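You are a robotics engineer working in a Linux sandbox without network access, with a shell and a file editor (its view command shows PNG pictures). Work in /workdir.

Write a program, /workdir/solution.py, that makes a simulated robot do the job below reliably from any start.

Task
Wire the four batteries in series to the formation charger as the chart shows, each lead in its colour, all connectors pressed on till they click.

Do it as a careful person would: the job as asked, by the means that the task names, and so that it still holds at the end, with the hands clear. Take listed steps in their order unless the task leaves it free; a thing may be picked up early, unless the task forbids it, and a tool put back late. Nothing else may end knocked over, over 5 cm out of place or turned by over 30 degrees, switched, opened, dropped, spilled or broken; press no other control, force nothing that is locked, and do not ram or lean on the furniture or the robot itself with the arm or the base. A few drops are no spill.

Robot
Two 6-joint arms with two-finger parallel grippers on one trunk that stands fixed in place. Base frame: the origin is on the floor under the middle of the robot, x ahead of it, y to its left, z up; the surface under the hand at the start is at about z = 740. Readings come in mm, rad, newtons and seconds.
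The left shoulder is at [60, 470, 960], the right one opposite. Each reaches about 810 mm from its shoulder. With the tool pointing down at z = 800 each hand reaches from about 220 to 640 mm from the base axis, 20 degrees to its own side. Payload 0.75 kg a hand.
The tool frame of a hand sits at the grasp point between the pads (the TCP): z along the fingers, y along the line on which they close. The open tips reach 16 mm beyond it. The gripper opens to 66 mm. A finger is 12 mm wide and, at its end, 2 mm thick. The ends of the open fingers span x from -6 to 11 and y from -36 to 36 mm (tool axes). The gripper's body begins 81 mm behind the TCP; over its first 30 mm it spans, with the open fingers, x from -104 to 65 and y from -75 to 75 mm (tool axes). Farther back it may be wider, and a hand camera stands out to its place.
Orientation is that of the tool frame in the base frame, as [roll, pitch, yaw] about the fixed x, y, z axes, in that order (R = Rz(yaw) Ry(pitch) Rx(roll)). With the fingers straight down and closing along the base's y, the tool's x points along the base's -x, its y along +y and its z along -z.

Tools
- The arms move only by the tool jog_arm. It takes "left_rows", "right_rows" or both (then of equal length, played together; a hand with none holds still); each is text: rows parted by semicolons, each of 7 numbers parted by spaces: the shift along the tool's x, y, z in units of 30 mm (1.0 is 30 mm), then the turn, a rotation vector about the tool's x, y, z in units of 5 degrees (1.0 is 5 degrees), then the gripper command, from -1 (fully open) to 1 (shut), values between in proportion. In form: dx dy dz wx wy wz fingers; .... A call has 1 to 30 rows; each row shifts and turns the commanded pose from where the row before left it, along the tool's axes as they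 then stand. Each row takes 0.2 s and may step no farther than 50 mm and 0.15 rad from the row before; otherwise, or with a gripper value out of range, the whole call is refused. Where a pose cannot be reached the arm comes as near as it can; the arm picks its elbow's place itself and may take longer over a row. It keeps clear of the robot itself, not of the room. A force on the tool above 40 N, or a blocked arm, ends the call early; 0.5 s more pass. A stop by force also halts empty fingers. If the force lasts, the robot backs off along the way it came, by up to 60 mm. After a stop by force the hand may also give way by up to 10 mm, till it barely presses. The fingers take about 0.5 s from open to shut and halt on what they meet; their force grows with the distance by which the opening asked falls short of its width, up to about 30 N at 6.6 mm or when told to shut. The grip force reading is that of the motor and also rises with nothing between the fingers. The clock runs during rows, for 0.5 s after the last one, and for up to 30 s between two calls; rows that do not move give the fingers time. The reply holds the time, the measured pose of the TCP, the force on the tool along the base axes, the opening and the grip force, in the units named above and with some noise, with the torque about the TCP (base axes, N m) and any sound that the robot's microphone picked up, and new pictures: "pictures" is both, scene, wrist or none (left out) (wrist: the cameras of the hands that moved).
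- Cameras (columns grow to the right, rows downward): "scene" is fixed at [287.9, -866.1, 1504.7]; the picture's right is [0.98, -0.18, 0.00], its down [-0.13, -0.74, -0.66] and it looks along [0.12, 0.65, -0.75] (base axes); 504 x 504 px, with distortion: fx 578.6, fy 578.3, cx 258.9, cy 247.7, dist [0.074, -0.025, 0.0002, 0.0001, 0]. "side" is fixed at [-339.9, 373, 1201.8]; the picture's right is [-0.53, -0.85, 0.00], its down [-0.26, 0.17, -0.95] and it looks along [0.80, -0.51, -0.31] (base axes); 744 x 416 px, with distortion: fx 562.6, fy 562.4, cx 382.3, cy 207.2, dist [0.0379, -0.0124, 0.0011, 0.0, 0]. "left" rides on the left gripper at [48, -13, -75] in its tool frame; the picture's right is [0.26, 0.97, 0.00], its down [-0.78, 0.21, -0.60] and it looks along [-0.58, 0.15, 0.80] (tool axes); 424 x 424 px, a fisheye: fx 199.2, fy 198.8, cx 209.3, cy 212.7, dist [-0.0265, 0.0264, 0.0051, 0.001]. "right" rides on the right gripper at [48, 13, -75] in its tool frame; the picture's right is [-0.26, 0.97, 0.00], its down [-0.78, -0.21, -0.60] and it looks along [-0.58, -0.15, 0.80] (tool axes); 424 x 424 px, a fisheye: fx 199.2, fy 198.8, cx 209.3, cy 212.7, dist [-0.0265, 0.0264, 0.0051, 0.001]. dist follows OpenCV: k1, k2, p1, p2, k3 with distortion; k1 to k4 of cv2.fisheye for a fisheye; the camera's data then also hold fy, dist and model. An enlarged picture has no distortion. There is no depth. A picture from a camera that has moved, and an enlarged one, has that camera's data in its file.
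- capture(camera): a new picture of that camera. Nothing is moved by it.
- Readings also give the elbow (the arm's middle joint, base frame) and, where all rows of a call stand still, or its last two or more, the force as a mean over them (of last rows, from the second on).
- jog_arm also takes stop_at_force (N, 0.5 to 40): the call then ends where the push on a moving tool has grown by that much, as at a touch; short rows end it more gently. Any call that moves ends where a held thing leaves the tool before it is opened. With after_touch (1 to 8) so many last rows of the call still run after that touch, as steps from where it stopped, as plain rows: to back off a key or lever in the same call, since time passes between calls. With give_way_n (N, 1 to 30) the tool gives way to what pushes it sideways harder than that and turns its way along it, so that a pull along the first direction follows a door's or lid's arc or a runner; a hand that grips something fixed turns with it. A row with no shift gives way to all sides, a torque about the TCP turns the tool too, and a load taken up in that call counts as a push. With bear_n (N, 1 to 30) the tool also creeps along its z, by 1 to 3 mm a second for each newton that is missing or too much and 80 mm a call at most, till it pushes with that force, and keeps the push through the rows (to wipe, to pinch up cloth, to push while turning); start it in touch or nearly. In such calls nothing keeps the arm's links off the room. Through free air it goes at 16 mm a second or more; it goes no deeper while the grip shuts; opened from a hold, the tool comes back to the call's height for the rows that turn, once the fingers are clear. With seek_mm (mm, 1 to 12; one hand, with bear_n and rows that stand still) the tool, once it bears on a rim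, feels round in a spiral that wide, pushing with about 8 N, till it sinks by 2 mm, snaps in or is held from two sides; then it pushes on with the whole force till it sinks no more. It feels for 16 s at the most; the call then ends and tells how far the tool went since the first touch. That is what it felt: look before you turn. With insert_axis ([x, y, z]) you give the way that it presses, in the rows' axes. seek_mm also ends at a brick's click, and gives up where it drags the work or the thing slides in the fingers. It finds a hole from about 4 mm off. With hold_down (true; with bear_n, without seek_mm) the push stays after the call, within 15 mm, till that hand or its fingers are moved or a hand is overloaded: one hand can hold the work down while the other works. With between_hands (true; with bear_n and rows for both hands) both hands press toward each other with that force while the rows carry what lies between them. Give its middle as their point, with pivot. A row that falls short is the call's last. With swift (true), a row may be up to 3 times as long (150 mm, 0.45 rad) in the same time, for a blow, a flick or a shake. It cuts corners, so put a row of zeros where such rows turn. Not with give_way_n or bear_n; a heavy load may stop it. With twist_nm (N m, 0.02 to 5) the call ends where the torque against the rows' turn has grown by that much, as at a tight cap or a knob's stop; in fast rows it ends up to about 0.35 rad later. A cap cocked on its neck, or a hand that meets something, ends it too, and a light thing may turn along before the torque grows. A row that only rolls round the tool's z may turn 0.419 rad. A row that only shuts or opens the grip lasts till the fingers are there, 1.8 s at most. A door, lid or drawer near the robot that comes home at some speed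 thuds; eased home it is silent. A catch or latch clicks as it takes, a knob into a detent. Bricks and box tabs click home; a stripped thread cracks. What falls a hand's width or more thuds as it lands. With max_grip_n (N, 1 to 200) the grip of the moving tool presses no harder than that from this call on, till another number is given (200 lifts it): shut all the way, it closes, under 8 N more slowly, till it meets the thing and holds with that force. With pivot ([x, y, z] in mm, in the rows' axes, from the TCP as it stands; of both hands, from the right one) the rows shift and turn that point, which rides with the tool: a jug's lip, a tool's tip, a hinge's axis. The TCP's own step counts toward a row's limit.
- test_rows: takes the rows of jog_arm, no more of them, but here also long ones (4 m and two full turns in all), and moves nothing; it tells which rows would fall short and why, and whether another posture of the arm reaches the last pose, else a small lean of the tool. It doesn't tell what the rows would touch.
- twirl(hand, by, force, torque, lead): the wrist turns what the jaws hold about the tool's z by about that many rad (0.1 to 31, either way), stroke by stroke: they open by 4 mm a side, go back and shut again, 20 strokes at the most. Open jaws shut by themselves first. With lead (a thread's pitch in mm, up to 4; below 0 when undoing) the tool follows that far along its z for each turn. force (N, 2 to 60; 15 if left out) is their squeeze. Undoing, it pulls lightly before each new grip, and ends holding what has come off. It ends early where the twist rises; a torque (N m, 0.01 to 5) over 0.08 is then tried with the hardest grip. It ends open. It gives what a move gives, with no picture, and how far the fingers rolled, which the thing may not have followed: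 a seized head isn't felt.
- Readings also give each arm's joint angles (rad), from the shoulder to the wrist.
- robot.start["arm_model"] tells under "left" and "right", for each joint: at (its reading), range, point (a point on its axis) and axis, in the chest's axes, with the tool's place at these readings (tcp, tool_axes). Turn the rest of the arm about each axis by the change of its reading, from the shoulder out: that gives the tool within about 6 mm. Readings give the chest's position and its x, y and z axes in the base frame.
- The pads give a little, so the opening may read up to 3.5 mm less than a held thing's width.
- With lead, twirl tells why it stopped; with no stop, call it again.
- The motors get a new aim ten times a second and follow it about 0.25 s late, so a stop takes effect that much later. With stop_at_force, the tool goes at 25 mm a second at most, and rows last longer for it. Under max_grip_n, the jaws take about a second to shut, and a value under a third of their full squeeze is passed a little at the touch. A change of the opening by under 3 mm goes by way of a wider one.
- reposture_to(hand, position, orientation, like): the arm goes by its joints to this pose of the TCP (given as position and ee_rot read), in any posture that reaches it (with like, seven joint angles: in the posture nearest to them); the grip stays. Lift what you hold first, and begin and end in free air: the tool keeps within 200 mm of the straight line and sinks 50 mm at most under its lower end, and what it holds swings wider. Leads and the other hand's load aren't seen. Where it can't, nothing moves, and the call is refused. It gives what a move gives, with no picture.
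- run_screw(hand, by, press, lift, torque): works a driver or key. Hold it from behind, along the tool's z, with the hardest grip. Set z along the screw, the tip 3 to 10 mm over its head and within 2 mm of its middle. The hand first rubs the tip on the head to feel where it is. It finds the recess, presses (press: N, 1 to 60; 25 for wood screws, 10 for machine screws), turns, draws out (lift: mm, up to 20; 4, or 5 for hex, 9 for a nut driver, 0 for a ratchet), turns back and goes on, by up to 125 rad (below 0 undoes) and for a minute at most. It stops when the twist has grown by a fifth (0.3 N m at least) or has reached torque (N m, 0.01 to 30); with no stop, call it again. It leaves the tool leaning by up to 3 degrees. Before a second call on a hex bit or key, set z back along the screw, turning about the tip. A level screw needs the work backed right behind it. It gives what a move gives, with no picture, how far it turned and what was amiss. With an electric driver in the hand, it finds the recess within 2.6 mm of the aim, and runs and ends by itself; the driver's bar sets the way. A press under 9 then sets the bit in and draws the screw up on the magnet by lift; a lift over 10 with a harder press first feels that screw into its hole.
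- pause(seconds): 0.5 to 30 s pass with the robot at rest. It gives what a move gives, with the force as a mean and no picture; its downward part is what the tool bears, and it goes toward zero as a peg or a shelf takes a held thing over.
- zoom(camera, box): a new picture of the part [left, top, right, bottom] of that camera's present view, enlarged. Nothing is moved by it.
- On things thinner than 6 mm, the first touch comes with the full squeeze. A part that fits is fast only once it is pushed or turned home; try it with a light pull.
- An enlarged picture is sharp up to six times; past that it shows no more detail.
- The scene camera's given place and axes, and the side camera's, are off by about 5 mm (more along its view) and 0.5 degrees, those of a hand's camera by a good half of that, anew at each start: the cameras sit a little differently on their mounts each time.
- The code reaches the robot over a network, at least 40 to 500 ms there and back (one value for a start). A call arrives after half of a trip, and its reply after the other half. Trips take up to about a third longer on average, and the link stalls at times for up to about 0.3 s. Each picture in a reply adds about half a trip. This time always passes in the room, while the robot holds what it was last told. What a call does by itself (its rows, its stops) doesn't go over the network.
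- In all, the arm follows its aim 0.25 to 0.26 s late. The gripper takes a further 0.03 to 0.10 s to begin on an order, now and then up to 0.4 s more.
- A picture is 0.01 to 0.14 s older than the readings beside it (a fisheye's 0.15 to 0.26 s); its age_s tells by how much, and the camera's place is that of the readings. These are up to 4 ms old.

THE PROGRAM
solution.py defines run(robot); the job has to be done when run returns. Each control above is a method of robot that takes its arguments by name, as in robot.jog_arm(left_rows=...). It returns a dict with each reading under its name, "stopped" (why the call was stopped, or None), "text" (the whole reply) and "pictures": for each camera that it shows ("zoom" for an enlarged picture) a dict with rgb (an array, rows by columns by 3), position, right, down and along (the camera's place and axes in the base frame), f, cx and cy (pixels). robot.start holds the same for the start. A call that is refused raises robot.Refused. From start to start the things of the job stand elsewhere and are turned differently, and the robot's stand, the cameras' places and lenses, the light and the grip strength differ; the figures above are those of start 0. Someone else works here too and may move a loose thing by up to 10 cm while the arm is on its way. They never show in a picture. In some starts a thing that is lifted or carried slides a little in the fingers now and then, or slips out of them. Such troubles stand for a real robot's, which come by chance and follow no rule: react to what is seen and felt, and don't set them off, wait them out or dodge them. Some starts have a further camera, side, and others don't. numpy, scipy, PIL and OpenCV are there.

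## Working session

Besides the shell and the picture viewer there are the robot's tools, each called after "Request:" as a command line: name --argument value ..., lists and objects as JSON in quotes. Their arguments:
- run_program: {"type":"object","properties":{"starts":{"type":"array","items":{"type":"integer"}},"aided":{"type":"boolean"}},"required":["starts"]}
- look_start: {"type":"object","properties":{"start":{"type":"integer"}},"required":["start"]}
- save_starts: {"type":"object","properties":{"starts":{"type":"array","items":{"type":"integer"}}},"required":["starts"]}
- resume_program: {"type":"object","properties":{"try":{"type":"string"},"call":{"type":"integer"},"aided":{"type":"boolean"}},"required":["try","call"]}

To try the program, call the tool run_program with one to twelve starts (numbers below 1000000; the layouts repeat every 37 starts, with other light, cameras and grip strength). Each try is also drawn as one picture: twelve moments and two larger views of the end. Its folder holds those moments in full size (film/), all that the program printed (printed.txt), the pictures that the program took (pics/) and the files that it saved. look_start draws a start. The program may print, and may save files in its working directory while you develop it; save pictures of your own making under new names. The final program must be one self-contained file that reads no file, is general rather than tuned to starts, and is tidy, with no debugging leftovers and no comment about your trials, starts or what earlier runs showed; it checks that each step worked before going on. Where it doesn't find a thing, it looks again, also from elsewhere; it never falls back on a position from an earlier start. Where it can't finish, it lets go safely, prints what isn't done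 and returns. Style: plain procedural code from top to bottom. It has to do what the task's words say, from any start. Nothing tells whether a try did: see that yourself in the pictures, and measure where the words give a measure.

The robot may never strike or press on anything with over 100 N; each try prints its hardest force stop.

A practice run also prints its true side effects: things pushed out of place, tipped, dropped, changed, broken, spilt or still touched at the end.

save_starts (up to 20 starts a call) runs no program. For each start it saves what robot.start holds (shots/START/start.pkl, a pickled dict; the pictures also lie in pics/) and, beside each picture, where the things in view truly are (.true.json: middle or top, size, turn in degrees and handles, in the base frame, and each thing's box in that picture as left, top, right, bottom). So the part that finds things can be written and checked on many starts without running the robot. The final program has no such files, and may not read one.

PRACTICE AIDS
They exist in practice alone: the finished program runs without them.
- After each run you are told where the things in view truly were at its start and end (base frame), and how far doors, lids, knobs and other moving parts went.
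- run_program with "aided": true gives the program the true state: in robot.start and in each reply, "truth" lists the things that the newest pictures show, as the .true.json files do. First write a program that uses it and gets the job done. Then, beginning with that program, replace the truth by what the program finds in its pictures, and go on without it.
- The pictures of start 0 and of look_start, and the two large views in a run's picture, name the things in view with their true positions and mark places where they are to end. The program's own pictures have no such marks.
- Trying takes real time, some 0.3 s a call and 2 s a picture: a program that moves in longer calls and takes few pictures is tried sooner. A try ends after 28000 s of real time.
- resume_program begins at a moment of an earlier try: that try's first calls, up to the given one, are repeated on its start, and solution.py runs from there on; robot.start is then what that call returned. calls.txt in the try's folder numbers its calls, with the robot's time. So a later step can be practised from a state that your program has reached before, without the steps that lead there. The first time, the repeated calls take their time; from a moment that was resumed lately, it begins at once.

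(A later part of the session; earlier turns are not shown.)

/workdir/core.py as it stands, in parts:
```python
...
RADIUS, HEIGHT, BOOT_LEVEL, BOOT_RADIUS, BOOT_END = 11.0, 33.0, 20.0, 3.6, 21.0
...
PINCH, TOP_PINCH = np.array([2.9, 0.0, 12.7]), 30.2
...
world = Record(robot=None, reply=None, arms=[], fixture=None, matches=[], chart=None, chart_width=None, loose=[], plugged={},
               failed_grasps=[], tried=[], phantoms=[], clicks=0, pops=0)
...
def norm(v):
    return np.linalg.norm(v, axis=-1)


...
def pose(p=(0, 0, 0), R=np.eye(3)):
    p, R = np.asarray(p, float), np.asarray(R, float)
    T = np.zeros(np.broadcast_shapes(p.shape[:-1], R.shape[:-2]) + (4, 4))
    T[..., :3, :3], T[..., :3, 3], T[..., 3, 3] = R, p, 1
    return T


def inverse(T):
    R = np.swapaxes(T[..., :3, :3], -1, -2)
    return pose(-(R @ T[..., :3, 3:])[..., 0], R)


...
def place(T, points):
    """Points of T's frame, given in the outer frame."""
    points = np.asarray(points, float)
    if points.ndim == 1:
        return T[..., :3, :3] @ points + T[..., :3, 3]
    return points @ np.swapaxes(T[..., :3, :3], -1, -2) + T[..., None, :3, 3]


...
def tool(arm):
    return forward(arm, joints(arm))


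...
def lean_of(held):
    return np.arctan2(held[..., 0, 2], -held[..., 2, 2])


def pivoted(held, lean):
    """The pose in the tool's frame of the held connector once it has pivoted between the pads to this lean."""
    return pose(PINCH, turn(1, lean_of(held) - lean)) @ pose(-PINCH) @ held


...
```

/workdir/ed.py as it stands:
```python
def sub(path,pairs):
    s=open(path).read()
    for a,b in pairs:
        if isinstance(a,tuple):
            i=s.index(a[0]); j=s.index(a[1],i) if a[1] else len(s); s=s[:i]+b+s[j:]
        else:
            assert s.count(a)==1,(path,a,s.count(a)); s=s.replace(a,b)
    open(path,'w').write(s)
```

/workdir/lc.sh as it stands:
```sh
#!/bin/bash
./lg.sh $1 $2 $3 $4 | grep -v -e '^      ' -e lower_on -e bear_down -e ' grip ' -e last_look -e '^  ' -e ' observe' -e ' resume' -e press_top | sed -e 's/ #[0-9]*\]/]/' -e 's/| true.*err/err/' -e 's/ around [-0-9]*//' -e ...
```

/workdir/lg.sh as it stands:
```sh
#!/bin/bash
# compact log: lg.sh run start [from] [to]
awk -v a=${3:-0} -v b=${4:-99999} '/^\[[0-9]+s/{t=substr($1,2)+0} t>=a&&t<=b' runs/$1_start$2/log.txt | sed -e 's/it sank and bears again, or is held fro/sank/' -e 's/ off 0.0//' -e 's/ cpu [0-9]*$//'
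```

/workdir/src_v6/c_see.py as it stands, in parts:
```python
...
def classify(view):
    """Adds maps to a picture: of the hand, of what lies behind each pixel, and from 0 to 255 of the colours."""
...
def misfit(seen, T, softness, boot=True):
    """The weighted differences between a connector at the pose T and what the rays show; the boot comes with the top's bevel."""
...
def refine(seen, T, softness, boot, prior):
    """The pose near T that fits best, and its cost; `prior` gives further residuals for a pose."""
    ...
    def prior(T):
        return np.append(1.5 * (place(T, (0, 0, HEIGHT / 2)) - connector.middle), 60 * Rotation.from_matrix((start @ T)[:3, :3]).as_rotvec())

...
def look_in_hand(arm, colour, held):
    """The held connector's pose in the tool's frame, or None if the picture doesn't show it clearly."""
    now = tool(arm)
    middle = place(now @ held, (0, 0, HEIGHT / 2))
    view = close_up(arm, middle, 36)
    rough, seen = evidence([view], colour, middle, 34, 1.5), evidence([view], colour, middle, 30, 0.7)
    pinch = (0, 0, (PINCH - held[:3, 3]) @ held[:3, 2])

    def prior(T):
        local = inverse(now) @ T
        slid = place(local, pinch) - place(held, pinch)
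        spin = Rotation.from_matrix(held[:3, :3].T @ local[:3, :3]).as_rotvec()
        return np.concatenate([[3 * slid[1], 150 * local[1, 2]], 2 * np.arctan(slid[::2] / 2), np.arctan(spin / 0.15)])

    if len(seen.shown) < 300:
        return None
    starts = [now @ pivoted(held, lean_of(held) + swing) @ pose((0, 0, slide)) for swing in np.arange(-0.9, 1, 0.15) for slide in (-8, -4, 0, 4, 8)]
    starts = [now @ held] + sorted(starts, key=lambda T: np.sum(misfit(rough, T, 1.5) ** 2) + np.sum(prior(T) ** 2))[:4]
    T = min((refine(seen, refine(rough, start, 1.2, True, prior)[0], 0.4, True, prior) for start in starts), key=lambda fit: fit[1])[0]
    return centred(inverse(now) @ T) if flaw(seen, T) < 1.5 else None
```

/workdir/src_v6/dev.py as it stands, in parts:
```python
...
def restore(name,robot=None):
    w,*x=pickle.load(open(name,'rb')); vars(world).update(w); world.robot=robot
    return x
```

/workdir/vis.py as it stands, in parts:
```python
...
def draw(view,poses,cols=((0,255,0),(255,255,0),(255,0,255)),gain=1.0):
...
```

```bash
cd /workdir && ./lc.sh 028 175 900 2200 170 | head -90; cat fixes.json | head -c 900; cat fake.py | head -120
```

```text
[908s] lay True from [  81. -174.] to [-143.  -75.] root at [-144.  -74.  974.] 
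[908s] resting_poses (-133.0,-215.0,759.4) tilt 5 top@-90 boot@128/4 
[922s] set_down done 
[938s] best_option 0.52+1.91 right [  54. -340.] C- lean -35 s 11.0  anchor [  37. -215.] 
[977s] examine True (53.8,-340.0,756.3) tilt 1 top@71 boot@133/-1 flaw 0.09 views 3 err [ 0.8 -1.   0.3] tilt 0 yaw 135.0 
[977s] best_option 1.02+1.91 right [  54. -340.] C- lean -35 s 14.0  anchor [  37. -215.] 
[1001s] take lean -35 s 13.8 off 0.3 q [ 0.48  0.92  1.24 -0.72  1.11  1.92] 
[1015s] lay True from [-151. -384.] to [  37. -215.] root at [  36. -215.  975.] 
[1041s] plug C- CLICKED 
[1063s] best_option 3.93+0.00 right [  23. -249.] D+ lean -63 s 30.2  anchor [ 62. -36.] 
[1099s] examine True (22.9,-249.5,751.3) tilt 92 top@-36 boot@54/0 flaw 0.14 views 3 err [ 0.9 -0.5  0.3] tilt 90 yaw 53.0 
[1099s] best_option 4.91+0.00 right [  23. -249.] D+ lean -63 s 30.2  anchor [ 62. -36.] 
[1125s] take lean -63 s 30.5 off 1.2 q [0.23 1.16 0.71 0.46 1.52 0.76] 
[1157s] !! jog_arm stopped in row 7 (right hand): the force on the tool passed its limit at 40 N 
[1161s] !! jog_arm None pop
[1163s] plug D+ CLICKED 
[1163s] !! jog_arm stopped in row 9 (right hand): the arm was blocked; the commanded pose is now the measured one None
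[1166s] travel FAILED 
[1166s] !! jog_arm stopped in row 8 (right hand): the force on the tool passed its limit at 40 N  pop
[1168s] travel FAILED 
[1197s] check_posts ['charger-', 'D-', 'charger+', 'A+'] 
[1226s] best_option 2.04+2.41 right [-154. -235.] C- lean 51 s 8.0  anchor [  37. -215.] 
[1257s] examine True (-153.7,-234.8,750.9) tilt 90 top@-139 boot@131/-21 flaw 0.29 views 3 err [ 0.3  0.2 -0.1] tilt 90 yaw 130.0 
[1257s] best_option 3.25+2.41 right [-154. -235.] C- lean 51 s 30.2  anchor [  37. -215.] 
[1289s] take lean 51 s 27.7 q [ 0.5   0.45  2.46  2.53  0.49 -2.67] 
[1302s] lay True from [ -25. -180.] to [  37. -215.] root at [  41. -214.  983.] 
[1371s] plug C- UNCLICKED 
[1371s] !! jog_arm None thud
[1428s] best_option 0.98+4.26 right [ 62. -36.] C- lean 44 s 8.0  anchor [ -23. -215.] 
[1489s] take FAILED 
[1521s] check_posts ['charger-', 'D-', 'charger+', 'A+'] 
[1521s] replug done C-
[1571s] best_option 2.01+3.13 right [ 104. -195.] C- lean -35 s 30.2  anchor [ -23. -215.] 
[1608s] examine True (103.5,-196.0,756.5) tilt 3 top@83 boot@-45/2 flaw 0.39 views 3 err [-0.5 -1.  -0.5] tilt 0 yaw -47.0 
[1608s] best_option 1.45+3.13 right [ 104. -196.] C- lean -35 s 30.2  anchor [ -23. -215.] 
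[1628s] take lean -34 s 30.2 off 0.3 q [ 0.32  1.05  0.87  0.54  0.98 -1.26] 
[1630s] !! jog_arm stopped in row 14 (right hand): the held thing left the tool; the commanded pose is now the measured one None
[1634s] carry FAILED w 0.0 
[1634s] lay False from [   4. -261.] to [ -23. -215.] root at [  23. -253.  993.] 
[1634s] plug C- OFF 
[1634s] resting_poses (-113.0,-355.0,759.3) tilt 4 top@150 boot@30/2 
[1634s] bring_down FAILED [113.3 117.3 227.4] 
[1634s] bring_down FAILED [ 83.2 137.1 227.4] 
[1634s] bring_down FAILED [ 83.5 137.6 227.4] 
[1634s] bring_down FAILED [ 63.  167.  227.4] 
[1634s] bring_down FAILED [ 32.9 146.3 227.4] 
[1634s] bring_down FAILED [ -6.8 136.6 227.4] 
[1641s] set_down done 
[1693s] best_option 0.99+2.96 right [  94. -235.] C- lean -35 s 11.0  anchor [  37. -215.] 
[1728s] examine True (94.2,-235.2,758.7) tilt 160 top@-67 boot@92/-19 flaw 0.13 views 3 err [ 0.2 -0.2 -0.3] tilt 157 yaw 89.0 
[1728s] best_option 5.91+2.96 right [  94. -235.] C- lean 140 s 8.0  anchor [  37. -215.] 
[1748s] take lean 140 s 7.7 off 1.2 q [ 0.52  0.8   1.51 -1.18  0.33  0.99] 
[1750s] pivot_plans 54 2.4 lean 51 s 7.7 off 1.2 at (-83.0,-285.0,751.0) tilt 90 top@90 boot@-0/-23 
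[1769s] look_in_hand lean 60 s 6.0 off 4.0 mouth moved [-0.5  0.  -4.3] now (-79.9,-290.2,791.8) tilt 78 top@90 boot@4/-16 err [ 0.1 -0.2 -0.2] tilt 79 yaw 4.0 
[1769s] pivot lean 60 s 6.0 off 4.0 cost 1.2
[1779s] lay True from [  -1. -266.] to [  37. -215.] root at [  37. -217.  974.] 
[1779s] !! jog_arm None thud
[1826s] plug C- CLICKED 
[1891s] best_option NONE of 1 
[1964s] best_option 0.68+4.20 right [ 62. -36.] C- lean -35 s 11.0  anchor [ -23. -215.] 
[2006s] take lean -35 s 10.7 off 0.3 q [ 0.7   0.94  0.88 -0.04  0.72  0.06] 
[2008s] !! jog_arm stopped in row 3 (right hand): the force on the tool passed its limit at 40 N 
[2009s] carry FAILED w 20.9 
[2009s] lay False from [  37. -215.] to [ -23. -215.] root at [ 80. -40. 854.] 
[2009s] !! jog_arm None pop
[2037s] plug C- OFF 
[2041s] look_in_hand lean -99 s 8.2 off 0.3 mouth moved [  1.7  -0.  -10.1] now (10.2,-150.6,877.1) tilt 84 top@-26 boot@-108/-53 err [-0.8  0.4  2.1] tilt 68 yaw -95.0 
[2041s] pivot_plans 0 
[2041s] pivot UNCHANGED cost inf
[2041s] plug C- OFF 
[2048s] look_in_hand lean -100 s 7.4 off 0.2 mouth moved [-0.7  0.   0. ] now (-18.7,-148.5,880.4) tilt 85 top@-26 boot@-109/-53 err [ 0.3 -0.5  1.4] tilt 68 yaw -94.0 
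[2048s] pivot_plans 0 
[2048s] pivot UNCHANGED cost inf
[2048s] plug C- OFF 
[2055s] look_in_hand lean -100 s 6.9 off 0.1 mouth moved [-0.5  0.   0.2] now (-19.2,-149.2,878.2) tilt 85 top@-26 boot@-109/-53 err [ 0.8 -0.2  2.2] tilt 68 yaw -94.0 
[2055s] pivot_plans 0  
[2055s] pivot UNCHANGED cost inf 
[2055s] plug C- OFF 
[2061s] look_in_hand lean -98 s 7.4 off 0.1 mouth moved [ 0.6 -0.   0.4] now (-20.2,-148.8,882.9) tilt 83 top@-26 boot@-106/-53 err [-0.2  0.2  1.9] tilt 68 yaw -94.0 
[2061s] pivot_plans 0  
[2061s] pivot UNCHANGED cost inf 
[2061s] resting_poses (-73.0,-365.0,762.2) tilt 88 top@-135 boot@138/-52 
[2080s] set_down done 
[2080s] replug done C-
Traceback (most recent call last):
TimeoutError

[2108s] END 4 clicked;
{"0": [425, -150], "1": [475, 0], "2": [425, -150], "3": [475, 0], "4": [525, -50], "5": [475, -100], "6": [425, 0], "7": [475, -100], "8": [425, 0], "9": [425, -200], "10": [475, -100], "11": [525, -100], "12": [525, -100], "13": [525, -100], "14": [475, -100], "15": [425, -200], "16": [425, 0], "17": [475, -200], "18": [425, -100], "19": [425, -200], "20": [425, -100], "21": [475, -100], "22": [475, -150], "23": [475, -100], "24": [475, -150], "25": [425, -100], "26": [475, 0], "27": [525, 0], "28": [475, -100], "29": [475, -100], "30": [475, 0], "31": [425, -100], "32": [425, -150], "33": [525, -150], "34": [475, -50], "35": [475, -50], "36": [525, -100]}import sys,json,pickle,traceback
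exec(open('core.py').read()); exec(open('src/z_run.py').read()); exec(open('src/dev.py').read())
def truth_of(s):
    T={}
    for f in('scene','left','right','side'):
        try: L=json.load(open(f'shots/{s}/pics/000_{f}.true.json'))['things']
        except: continue
        for t in L: T[(t['name'],tuple(t['centre']))]=t
    return list(T.values())
FIXES=json.load(open('fixes.json'))
SIM=Record()
def setup(s,seed=0):
    start=pickle.load(open(f'shots/{s}/start.pkl','rb')); world.arms=[new_arm(h,start) for h in('left','right')]
    world.plugged={}; world.failed_grasps=[]; world.tried=[]; world.phantoms=[]; world.clicks=world.pops=0; world.loose=[]; world.reply={'time':0,'left_ft_force':[0,0,0],'right_ft_force':[0,0,0],'left_width':66,'right_width':66}
    for a in world.arms: a.read=a.aim=solve(a,pose(a.shoulder+(260,0,110),DOWN)); a.parked=True
    world.fixture=pose((*FIXES[str(s)],0)); T=truth_of(s); ch=([t for t in T if 'chart' in t['name']]+[dict(centre=world.fixture[:3,3]+(330,50,0),yaw=-90)])[0]
    world.chart=pose((*ch['centre'][:2],0),turn(2,np.radians(ch['yaw']+90)))@pose((-96,0,0)); world.chart_width=235
    SIM.rng=np.random.default_rng(seed+s); SIM.con=[]; SIM.held=None; SIM.gap=99
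    L=[]
    for f in('scene','left','right','side'):
        try: A=json.load(open(f'shots/{s}/pics/000_{f}.true.json'))['things']
        except: continue
        for k,t in enumerate(A):
            P=A[k+1:k+3]
            if 'lead' in t['name'] and len(P)==2 and all('connector' in p['name'] for p in P) and P[0]['centre'] not in [l['centre'] for l in L]: L+=P
    for t in L:
        R=turn(2,np.radians(t['yaw']))@turn(0,np.radians(t['tilt'])*SIM.rng.choice([-1,1]))
        P=pose(t['centre'],R)@pose((0,0,-16.5)); SIM.con.append(connector_at(P,t['name'].split()[0],flaw=.1,sureness=99,on=None))
    for k,c in enumerate(SIM.con): c.mate=SIM.con[k^1]
    for l in LINKS: l.spots=None; l.setbacks=l.clearings=0
def setp(c,P): c.pose=P; c.middle=place(P,(0,0,16.5))
FAULT=float(os.environ.get('FAULT',0))
def send(arm,aims,rest=1):
    arm.parked=False
    if len(aims):
        assert np.isfinite(aims).all()
        arm.aim=aims[-1]; arm.read=arm.aim-sag(arm,arm.aim)-arm.way*arm.play-arm.lead; world.reply['time']+=0.2*len(aims); SIM.path=np.array(aims)
    world.reply['time']+=.7+.2*rest
    if arm.opening==0 and SIM.held is None and not len(aims):
        c=min(SIM.con,key=lambda c:norm(c.middle-tool(arm)[:3,3])); SIM.held=c,inverse(tool(arm))@c.pose,arm; world.reply[arm.name+'_width']=21; c.on=None
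    elif SIM.held and SIM.held[2] is arm:
        c,H,_=SIM.held; setp(c,tool(arm)@H)
        if arm.opening>0: SIM.held=None; world.reply[arm.name+'_width']=arm.opening
    return True
def resume(arm): arm.lead=np.zeros(6)
def observe(col):
    world.loose=[c for c in SIM.con if c.on is None]
    for c in world.loose: c.partner=world.plugged[c.mate.on] if c.mate.on else c.mate
    return [c for c in world.loose if c.colour==col and SIM.rng.random()>=FAULT]
def examine(arm,c): make_way(arm); return SIM.rng.random()>=FAULT
def last_look(arm,c): return c.pose
def look_in_hand(arm,col,h):
    SIM.held=SIM.held[0],h,arm; return h
def check_posts(): pass
def lower_on_post(arm,post,heading,held):
    if SIM.rng.random()<FAULT: return None
    T=seat_pose(post,heading)@inverse(held); glide(arm,T); SIM.held[0].on=post; return T
def bear_down(*a): world.clicks+=SIM.rng.random()>=max(.3,2*FAULT)**(1 if FAULT or a[2]<25 else 9)
_lay=lay
def lay(arm,held,wrist,source,spot):
    r=_lay(arm,held,wrist,source,spot); P=place(forward(arm,SIM.path-sag(arm,SIM.path[0]))@held,CABLE_HANGS)
    hi=P[P[:,2]>P[:,2].max()-25]
    SIM.info=f"{r} {loc(source)[:2].round()}->{loc(spot)[:2].round()} top {P[:,2].max():.0f} near src {norm((hi-source)[:,:2]).min():.0f} end off {norm(P[-1]-spot-225*UP):.0f} rows {len(P)}"
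    if r:
        p=SIM.held[0].mate; w=unit((world.fixture[:3,3]-spot)[:2]); s=spot+np.append(w*SIM.rng.uniform(0,20)+SIM.rng.normal(size=2)*8,0)
        top=SIM.rng.uniform(-np.pi,np.pi); R=turn(2,top)@turn(1,np.pi/2); side=np.sign(R[:2,1]@w)
        setp(p,pose(s,R@turn(2,np.pi-side*SIM.rng.uniform(0,1.8)))@pose((0,0,-16.5)))
    return r
h=open('src/hooks.py').read(); exec(h[:h.index('def keep')]); 
OUT=[]
def log(*a): OUT.append(' '.join(map(str,a)))
hook('best_option',lambda o,l,c:'NONE' if o is None else f"{o.cost:.2f}+{o.rest:.2f} {o.arm.name} {desc(o.connector.pose)} {o.post} {gdesc(o.grasp)} " if len(c)==1 and not (OUT and OUT[-1].startswith('best')) else None)
hook('lay',lambda r,*a:SIM.info); hook('pivot_plans',lambda r,*a:f"{len(r)} "+(f"{r[0][0]:.1f} {gdesc(inverse(r[0][2]))} at {desc(r[0][1][-1]@r[0][2])}" if r else 'FAILED')); hook('replug',lambda r,*a:'REPLUG'); hook('resting_poses',lambda r,arm,held,*a:desc(r[0]@held) if r else 'FAILED')
hook('carry',lambda r,*a,**k:None if r else 'FAILED'); hook('travel',lambda r,*a:None if r else 'FAILED'); hook('take',lambda r,*a:'FAILED' if r is None else None); hook('plug',lambda r,a,h,l,p,x:p+(f" boot {np.degrees(np.arctan2(*world.plugged[p].pose[1::-1,0])):.0f}" if p in world.plugged else ' FAILED')); hook('glide',lambda r,*a,**k:None if r else 'FAILED')
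if __name__=='__main__':
  for s in map(int,sys.argv[2:]):
    setup(s); OUT.clear(); t0=time.time()
    if len(SIM.con)<10: print(s,'only',len(SIM.con)); continue
    try:
        observe('blue')
        for link in sorted(LINKS[:2], key=lambda link: covering(link, [other for other in world.loose if other.colour != link.colour]))+LINKS[2:]: wire(link)
    except Exception: OUT.append(traceback.format_exc())
    n=sum(map(done,LINKS))
    print('==',s,FIXES[str(s)],'done',n,'moves',sum('resting' in o for o in OUT),'pivots',sum('pivot_plans' in o for o in OUT),'replugs',sum('REPLUG' in o for o in OUT),'fails',sum('FAILED' in o for o in OUT),f'{time.time()-t0:.0f}s',flush=True)
    if sys.argv[1]=='v' or (sys.argv[1]=='f' and (n<5 or any('FAILED' in o for o in OUT))): print('\n'.join(OUT),flush=True)
```

```bash
cd /workdir && cat h1.py && ls runs/028_*/*_hand.pkl | wc -l && ls runs/027_*/*_hand.pkl | wc -l && grep -h "look_in_hand" runs/028_*/log.txt | cut -c1-200 | head -50
```

```text
import sys,glob
exec(open('vis.py').read())
src=open('src/c_see.py').read(); src=src[src.index('def look_in_hand('):]
F=sorted(glob.glob('runs/027_start*/*_hand.pkl'))
DATA=[]
for f in F:
    v,col,h,r,T=restore(f); w=dict(vars(world)); classify(v); DATA.append((f,w,v,col,h,r,T))
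def test(name,subs,verbose=False):
    s=src
    for a,b in subs:
        assert a in s,a; s=s.replace(a,b)
    exec(s,globals()); E=[]
    for f,w,v,col,h,r,T in DATA:
        vars(world).update(w); globals()['close_up']=lambda *a:v
        g=look_in_hand(v.arm,col,h)
        if g is None: print(f,'None'); continue
        P=tool(v.arm)@g; m=place(P,(0,0,16.5)); o=np.append(np.round((world.fixture[:2,3]-(25,0))/50)*50+(25,0),0); l=place(inverse(world.fixture),m)
        t=min(T,key=lambda t:norm(t['centre']-o-l)); e=tool(v.arm)[:3,:3].T@(l-(t['centre']-o))
        tilt=lambda g:np.degrees(np.arccos((tool(v.arm)@g)[2,2])); d=(tilt(pivoted(g,lean_of(g)+0.01))-tilt(g))/0.573
        E.append([*e,(tilt(g)-t['tilt'])/d if abs(d)>0.7 and t['tilt']>8 else np.nan,np.degrees(lean_of(g))])
        if verbose: print(f[5:],np.round(E[-1],1))
    E=np.array(E)
    for sel in (E[:,4]>0,E[:,4]<0): print(name,sel.sum(),'mean',np.nanmean(E[sel,:4],0).round(1),'sd',np.nanstd(E[sel,:4],0).round(1),flush=True)
if __name__=='__main__':
    test('base',[])
    test('stiff',[("2 * np.arctan(slid[::2] / 2)","6 * np.arctan(slid[::2] / 3)")])
48
43
[1020s #437] look_in_hand lean -71 s 4.7 off 1.5 around 89 mouth moved [ 0.1  0.  -1.5] now (-138.8,-160.2,789.4) tilt 98 top@98 boot@8/3 | true [-139. -160.  788.] err [ 0.2 -0.2  1.4] tilt 101 yaw 5
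[978s #382] look_in_hand lean -127 s 6.8 off 1.2 around -164 mouth moved [-0.   0.   0.5] now (93.2,184.7,882.7) tilt 137 top@-62 boot@-58/43 | true [ 92. 184. 881.] err [1.2 0.7 1.7] tilt 133 yaw -58
[1009s #392] look_in_hand NO FIT | true [118. 355. 786.] err [-0.6 -0.5 -0.9] tilt 110 yaw 167.0 
[1186s #475] look_in_hand lean 55 s 29.4 off 0.7 around -39 mouth moved [-4.  -0.  -4.9] now (-87.7,146.7,881.2) tilt 11 top@-147 boot@74/8 | true [-88. 146. 881.] err [0.3 0.7 0.2] tilt 11 yaw 71.0 
[648s #300] look_in_hand lean 9 s 8.3 off 0.7 around -159 mouth moved [-1.4 -0.  -1.5] now (-130.0,125.8,881.9) tilt 10 top@62 boot@42/-9 | true [-130.  127.  883.] err [ 0.  -1.2 -1.1] tilt 10 yaw 44
[906s #405] look_in_hand lean 43 s 7.0 off 1.9 around -108 mouth moved [-2.3 -0.   0.2] now (125.6,-175.7,791.3) tilt 66 top@-118 boot@158/-14 | true [ 126. -176.  793.] err [-0.4  0.3 -1.7] tilt 67 y
[1270s #501] look_in_hand lean 62 s 6.3 off 0.5 around -77 mouth moved [-0.6  0.  -0.9] now (-168.7,2.8,792.0) tilt 67 top@-141 boot@125/10 | true [-168.    3.  791.] err [-0.7 -0.2  1. ] tilt 69 yaw 
[1423s #579] look_in_hand lean 6 s 8.5 off 0.6 around -180 mouth moved [-0.6 -0.  -2. ] now (-134.0,61.1,830.0) tilt 23 top@-43 boot@-122/-4 | true [-133.   60.  832.] err [-1.   1.1 -2. ] tilt 23 yaw
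[1561s #638] look_in_hand lean 54 s 3.4 off 2.1 around -101 mouth moved [ 2.   0.  -3.1] now (-82.9,-242.5,798.2) tilt 81 top@76 boot@-13/-8 | true [ -85. -245.  793.] err [2.1 2.5 5.2] tilt 94 yaw -1
[1606s #651] look_in_hand lean 63 s 5.0 off 0.4 around -109 mouth moved [-0.7 -0.   1.7] now (-59.7,-153.0,874.4) tilt 15 top@16 boot@-117/10 | true [ -59. -154.  872.] err [-0.7  1.   2.4] tilt 17 ya
[529s #248] look_in_hand lean -71 s 29.7 off 0.4 around -87 mouth moved [-1.6 -0.   4.6] now (-186.0,242.7,791.9) tilt 13 top@64 boot@143/-3 | true [-185.  244.  791.] err [-1.  -1.3  0.9] tilt 8 yaw 
[556s #258] look_in_hand lean -48 s 29.4 off 0.9 around -99 mouth moved [-5.8  0.   9.8] now (-187.9,153.1,794.2) tilt 2 top@-175 boot@156/-2 | true [-188.  152.  794.] err [0.1 1.1 0.2] tilt 2 yaw 15
[1004s #415] look_in_hand lean 57 s 3.8 off 4.2 around -91 mouth moved [-0.7 -0.  -5.1] now (23.3,-242.0,784.3) tilt 70 top@-134 boot@136/0 | true [  23. -242.  783.] err [0.3 0.  1.3] tilt 72 yaw 136
[1042s #437] look_in_hand lean 61 s 4.8 off 3.7 around -91 mouth moved [-0.5 -0.   0.5] now (93.7,2.2,882.5) tilt 27 top@-1 boot@-90/-0 | true [ 95.   1. 883.] err [-1.3  1.2 -0.5] tilt 26 yaw -92.0 
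[1071s #447] look_in_hand lean 72 s 4.6 off 9.2 around -98 mouth moved [-1.3  0.  -6.4] now (131.0,-42.5,855.9) tilt 34 top@32 boot@-47/-8 | true [133. -42. 853.] err [-2.  -0.5  2.9] tilt 23 yaw -53.
[1076s #449] look_in_hand lean 72 s 4.7 off 9.8 around -97 mouth moved [-0.3 -0.  -0.6] now (128.9,-11.0,881.1) tilt 36 top@84 boot@-21/11 | true [131. -10. 878.] err [-2.1 -1.   3.1] tilt 26 yaw -27.
[1079s #451] look_in_hand lean 74 s 5.0 off 10.3 around -97 mouth moved [-0.1  0.  -0.6] now (128.9,-10.5,880.2) tilt 38 top@83 boot@-21/10 | true [131.  -9. 877.] err [-2.1 -1.5  3.2] tilt 26 yaw -27
[1702s #679] look_in_hand lean -58 s 11.2 off 3.1 around -173 mouth moved [ 5.1  0.  -8.3] now (131.7,-100.8,884.6) tilt 59 top@138 boot@-94/46 | true [ 132. -101.  883.] err [-0.3  0.2  1.6] tilt 56 
[1738s #690] look_in_hand lean -60 s 10.9 off 2.3 around -173 mouth moved [-0.6 -0.   0.1] now (-53.4,-123.0,882.3) tilt 24 top@-49 boot@125/24 | true [ -53. -123.  882.] err [-0.4 -0.   0.3] tilt 23 
[1752s #696] look_in_hand lean -46 s 10.0 off 2.3 around -173 mouth moved [-1.2 -0.   0.2] now (-3.2,-255.0,790.1) tilt 85 top@-60 boot@70/82 | true [  -5. -255.  789.] err [ 1.8 -0.   1.1] tilt 90 ya
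[673s #286] look_in_hand lean 65 s 5.9 off 1.0 around -92 mouth moved [ 0.   0.  -1.1] now (-173.1,137.3,785.2) tilt 74 top@-164 boot@106/-2 | true [-173.  138.  784.] err [-0.1 -0.7  1.2] tilt 75 yaw
[934s #385] look_in_hand lean 50 s 2.0 off 0.7 around 16 mouth moved [ 3.5 -0.  -5.4] now (145.1,-206.1,828.6) tilt 82 top@-87 boot@29/73 | true [ 145. -207.  828.] err [0.1 0.9 0.6] tilt 81 yaw 30.0 
[384s #164] look_in_hand lean 62 s 6.0 off 0.5 around -105 mouth moved [0.1 0.  0.2] now (-151.7,47.2,791.8) tilt 66 top@-140 boot@137/-15 | true [-152.   48.  790.] err [ 0.3 -0.8  1.8] tilt 68 yaw 1
[377s #164] look_in_hand lean 64 s 28.4 off 0.2 around -97 mouth moved [-0.3  0.  -3.3] now (138.4,193.4,881.7) tilt 28 top@-3 boot@-92/-0 | true [140. 194. 881.] err [-1.6 -0.6  0.7] tilt 25 yaw -89.
[414s #175] look_in_hand lean 66 s 28.0 off 0.1 around -97 mouth moved [-0.1 -0.  -1.2] now (110.2,135.7,884.2) tilt 23 top@-66 boot@-116/-15 | true [111. 136. 884.] err [-0.8 -0.3  0.2] tilt 23 yaw -
[443s #193] look_in_hand lean 67 s 27.6 off 0.2 around -97 mouth moved [ 0.2  0.  -0.5] now (134.8,124.3,882.6) tilt 25 top@11 boot@-107/13 | true [136. 124. 882.] err [-1.2  0.3  0.6] tilt 24 yaw -10
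[466s #207] look_in_hand lean 68 s 27.9 off 0.5 around -97 mouth moved [-0.6 -0.  -0.8] now (133.8,128.3,862.5) tilt 28 top@11 boot@-105/13 | true [135. 128. 862.] err [-1.2  0.3  0.5] tilt 27 yaw -10
[1139s #487] look_in_hand lean -8 s 14.1 off 2.4 around 176 mouth moved [ 1.2 -0.   0.2] now (-171.1,-44.6,878.3) tilt 30 top@44 boot@-133/30 | true [-170.  -45.  878.] err [-1.1  0.4  0.3] tilt 44 ya
[1173s #498] look_in_hand lean 5 s 16.5 off 2.6 around 167 mouth moved [-3.6 -0.   1.9] now (-131.5,-30.9,827.2) tilt 29 top@-46 boot@-89/-22 | true [-131.  -31.  829.] err [-0.5  0.1 -1.8] tilt 74 ya
[1201s #510] look_in_hand lean 59 s 19.6 off 3.9 around 165 mouth moved [-14.8   0.   -9.4] now (-163.8,-29.8,792.2) tilt 55 top@-134 boot@-108/-52 | true [-165.  -31.  793.] err [ 1.2  1.2 -0.8] tilt
[1397s #602] look_in_hand lean -74 s 6.1 off 2.3 around 155 mouth moved [-0.4  0.  -5.5] now (-145.5,-142.7,787.6) tilt 116 top@-53 boot@-104/52 | true [-146. -142.  789.] err [ 0.5 -0.7 -1.4] tilt 11
[1736s #762] look_in_hand lean 6 s 8.8 off 0.3 around -13 mouth moved [-1.1 -0.  -0.3] now (-88.2,-123.2,880.3) tilt 6 top@102 boot@-69/6 | true [ -88. -122.  882.] err [-0.2 -1.2 -1.7] tilt 7 yaw -68
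[1852s #832] look_in_hand lean 7 s 9.7 off 0.8 around -2 mouth moved [-1.6 -0.  -0.7] now (-90.1,-123.8,881.9) tilt 7 top@104 boot@-81/7 | true [ -90. -122.  884.] err [-0.1 -1.8 -2.1] tilt 8 yaw -80.
[1870s #842] look_in_hand lean 8 s 9.3 off 1.1 around -3 mouth moved [-0.5 -0.  -0.5] now (-53.8,-121.0,883.1) tilt 23 top@11 boot@-79/-0 | true [ -52. -119.  885.] err [-1.8 -2.  -1.9] tilt 25 yaw -7
[365s #150] look_in_hand lean 52 s 2.7 off 3.1 around -104 mouth moved [ 0.   0.  -4.2] now (-129.8,244.7,831.6) tilt 75 top@74 boot@-12/-13 | true [-130.  244.  830.] err [0.2 0.7 1.6] tilt 76 yaw -1
[398s #162] look_in_hand lean 48 s -5.8 off 2.7 around -109 mouth moved [ 6.5  0.  -5. ] now (122.9,204.7,885.8) tilt 17 top@46 boot@-33/-3 | true [123. 205. 876.] err [-0.1 -0.3  9.8] tilt 23 yaw -37
[402s #164] look_in_hand lean 47 s -5.9 off 2.5 around -110 mouth moved [ 0.2 -0.   0.1] now (124.1,204.0,882.4) tilt 17 top@48 boot@-32/-3 | true [124. 204. 873.] err [ 0.1 -0.   9.4] tilt 23 yaw -37
[405s #166] look_in_hand lean 46 s -5.9 off 2.5 around -110 mouth moved [-0.2 -0.  -0.1] now (124.0,203.8,881.7) tilt 16 top@49 boot@-32/-3 | true [124. 204. 872.] err [-0.  -0.2  9.7] tilt 23 yaw -37
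[408s #168] look_in_hand lean 47 s -6.1 off 2.7 around -110 mouth moved [ 0.1  0.  -0.3] now (123.6,204.2,878.9) tilt 16 top@48 boot@-32/-3 | true [124. 204. 869.] err [-0.4  0.2  9.9] tilt 23 yaw -37
[1769s #733] look_in_hand lean 60 s 6.0 off 4.0 around -106 mouth moved [-0.5  0.  -4.3] now (-79.9,-290.2,791.8) tilt 78 top@90 boot@4/-16 | true [ -80. -290.  792.] err [ 0.1 -0.2 -0.2] tilt 79 yaw 
[2041s #837] look_in_hand lean -99 s 8.2 off 0.3 around 38 mouth moved [  1.7  -0.  -10.1] now (10.2,-150.6,877.1) tilt 84 top@-26 boot@-108/-53 | true [  11. -151.  875.] err [-0.8  0.4  2.1] tilt 68
[2048s #839] look_in_hand lean -100 s 7.4 off 0.2 around 38 mouth moved [-0.7  0.   0. ] now (-18.7,-148.5,880.4) tilt 85 top@-26 boot@-109/-53 | true [ -19. -148.  879.] err [ 0.3 -0.5  1.4] tilt 68 
[2055s #841] look_in_hand lean -100 s 6.9 off 0.1 around 38 mouth moved [-0.5  0.   0.2] now (-19.2,-149.2,878.2) tilt 85 top@-26 boot@-109/-53 | true [ -20. -149.  876.] err [ 0.8 -0.2  2.2] tilt 68 
[2061s #843] look_in_hand lean -98 s 7.4 off 0.1 around 38 mouth moved [ 0.6 -0.   0.4] now (-20.2,-148.8,882.9) tilt 83 top@-26 boot@-106/-53 | true [ -20. -149.  881.] err [-0.2  0.2  1.9] tilt 68 y
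[562s #251] look_in_hand lean -101 s 7.7 off 0.3 around 166 mouth moved [-0.5 -0.   0.3] now (-131.6,186.2,780.3) tilt 124 top@-147 boot@-169/54 | true [-132.  186.  780.] err [0.4 0.2 0.3] tilt 121 y
[582s #260] look_in_hand lean -63 s 7.6 off 0.9 around 166 mouth moved [ 0.6 -0.  -1.3] now (-162.0,330.2,790.5) tilt 97 top@-120 boot@178/75 | true [-161.  331.  790.] err [-1.  -0.8  0.5] tilt 101 y
[1319s #591] look_in_hand lean 1 s 12.3 off 0.3 around -42 mouth moved [-0.8  0.  -0.7] now (-183.0,-35.8,830.1) tilt 1 top@-107 boot@86/1 | true [-184.  -37.  833.] err [ 1.   1.2 -2.9] tilt 3 yaw 46
[552s #228] look_in_hand lean -73 s 5.8 off 0.7 around 75 mouth moved [ 0.3 -0.  -0.2] now (-147.7,172.8,788.8) tilt 91 top@-134 boot@136/-16 | true [-147.  173.  789.] err [-0.7 -0.2 -0.2] tilt 89 ya
```

```bash
cd /workdir && cp -r src src_v6b && python3 - <<'E'
from ed import sub
sub('src/c_see.py',[(("    starts = [now @ pivoted(held, lean_of(held) + swing)","    T = min((refine(seen, refine(rough"),
"""    starts = [now @ held]
    for swings in np.array_split(np.arange(-1.35, 1.4, 0.15), 5):
        group = [now @ pivoted(held, lean_of(held) + swing) @ pose((0, 0, slide)) for swing in swings for slide in (-8, -4, 0, 4, 8)]
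        starts.append(min(group, key=lambda T: np.sum(misfit(rough, T, 1.5) ** 2) + np.sum(prior(T) ** 2)))
"""),
("        return np.concatenate([[3 * slid[1], 150 * local[1, 2]], 2 * np.arctan(slid[::2] / 2), np.arctan(spin / 0.15)])",
"        beyond = max(abs(place(inverse(local), PINCH)[2] - HEIGHT / 2) - HEIGHT / 2 + 1, 0)\n        return np.concatenate([[3 * slid[1], 150 * local[1, 2], 4 * beyond], 2 * np.arctan(slid[::2] / 2), np.arctan(spin / 0.15)])")])
E
./build.sh; cat > h6.py <<'E'
import sys,glob
exec(open('vis.py').read())
ims=[]
for f in sorted(glob.glob(sys.argv[1])):
    v,col,h,r,T=restore(f); classify(v); globals()['close_up']=lambda *a:v
    t0=time.time(); g=look_in_hand(v.arm,col,h); out=[]
    o=np.append(np.round((world.fixture[:2,3]-(25,0))/50)*50+(25,0),0); bad=False
    for x in (r,g):
        if x is None: out.append('None'); continue
        P=tool(v.arm)@x; l=place(inverse(world.fixture),place(P,(0,0,16.5))); t=min(T,key=lambda t:norm(t['centre']-o-l))
        e=norm(l-t['centre']+o); dt=np.degrees(np.arccos(P[2,2]))-t['tilt']; bad|=e>4 or abs(dt)>9
        out.append(f"lean {np.degrees(lean_of(x)):.0f} err {e:.1f} dtilt {dt:.0f}")
    if bad or out[0]!=out[1]: print(f[5:],out,f'{time.time()-t0:.1f}s',flush=True)
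    if bad: ims.append(draw(v,[None if x is None else tool(v.arm)@x for x in (h,r,g)],gain=1.5))
if ims: 
    ims=[cv2.resize(i,(330,330)) for i in ims[:16]]; ims+=[ims[0]*0]*(-len(ims)%4)
    cv2.imwrite('view/a.png',np.vstack([np.hstack(ims[k:k+4]) for k in range(0,len(ims),4)])[...,::-1])
E
OMP_NUM_THREADS=1 python3 h6.py 'runs/028_start*/*_hand.pkl'
```

```text
028_start151/0300_hand.pkl ['lean 9 err 1.6 dtilt -0', 'lean 9 err 1.8 dtilt -0'] 1.3s
028_start153/0638_hand.pkl ['lean 54 err 6.1 dtilt -13', 'lean 57 err 4.8 dtilt -10'] 3.2s
028_start159/0447_hand.pkl ['lean 72 err 3.5 dtilt 11', 'lean 72 err 3.5 dtilt 11'] 1.4s
028_start159/0449_hand.pkl ['lean 72 err 3.9 dtilt 10', 'lean 72 err 3.9 dtilt 10'] 1.3s
028_start159/0451_hand.pkl ['lean 74 err 4.1 dtilt 12', 'lean 74 err 4.2 dtilt 12'] 1.3s
028_start167/0487_hand.pkl ['lean -8 err 1.2 dtilt -14', 'lean 67 err 1.6 dtilt 1'] 1.2s
028_start167/0498_hand.pkl ['lean 5 err 1.9 dtilt -45', 'lean 58 err 1.2 dtilt -1'] 1.4s
028_start175/0162_hand.pkl ['lean 48 err 9.8 dtilt -6', 'lean 51 err 3.0 dtilt -3'] 1.4s
028_start175/0164_hand.pkl ['lean 47 err 9.4 dtilt -6', 'lean 51 err 2.3 dtilt -3'] 1.2s
028_start175/0166_hand.pkl ['lean 46 err 9.7 dtilt -7', 'lean 51 err 2.7 dtilt -2'] 1.8s
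028_start175/0168_hand.pkl ['lean 47 err 9.9 dtilt -7', 'lean 51 err 2.6 dtilt -3'] 1.3s
028_start175/0837_hand.pkl ['lean -99 err 2.3 dtilt 16', 'lean -99 err 2.3 dtilt 16'] 1.1s
028_start175/0839_hand.pkl ['lean -100 err 1.5 dtilt 17', 'lean -100 err 1.5 dtilt 17'] 0.8s
028_start175/0841_hand.pkl ['lean -100 err 2.4 dtilt 17', 'lean -100 err 2.4 dtilt 17'] 0.8s
028_start175/0843_hand.pkl ['lean -98 err 1.9 dtilt 15', 'lean -98 err 1.9 dtilt 15'] 1.3s
028_start181/0591_hand.pkl ['lean 1 err 3.3 dtilt -2', 'lean 3 err 3.1 dtilt -0'] 1.4s
```

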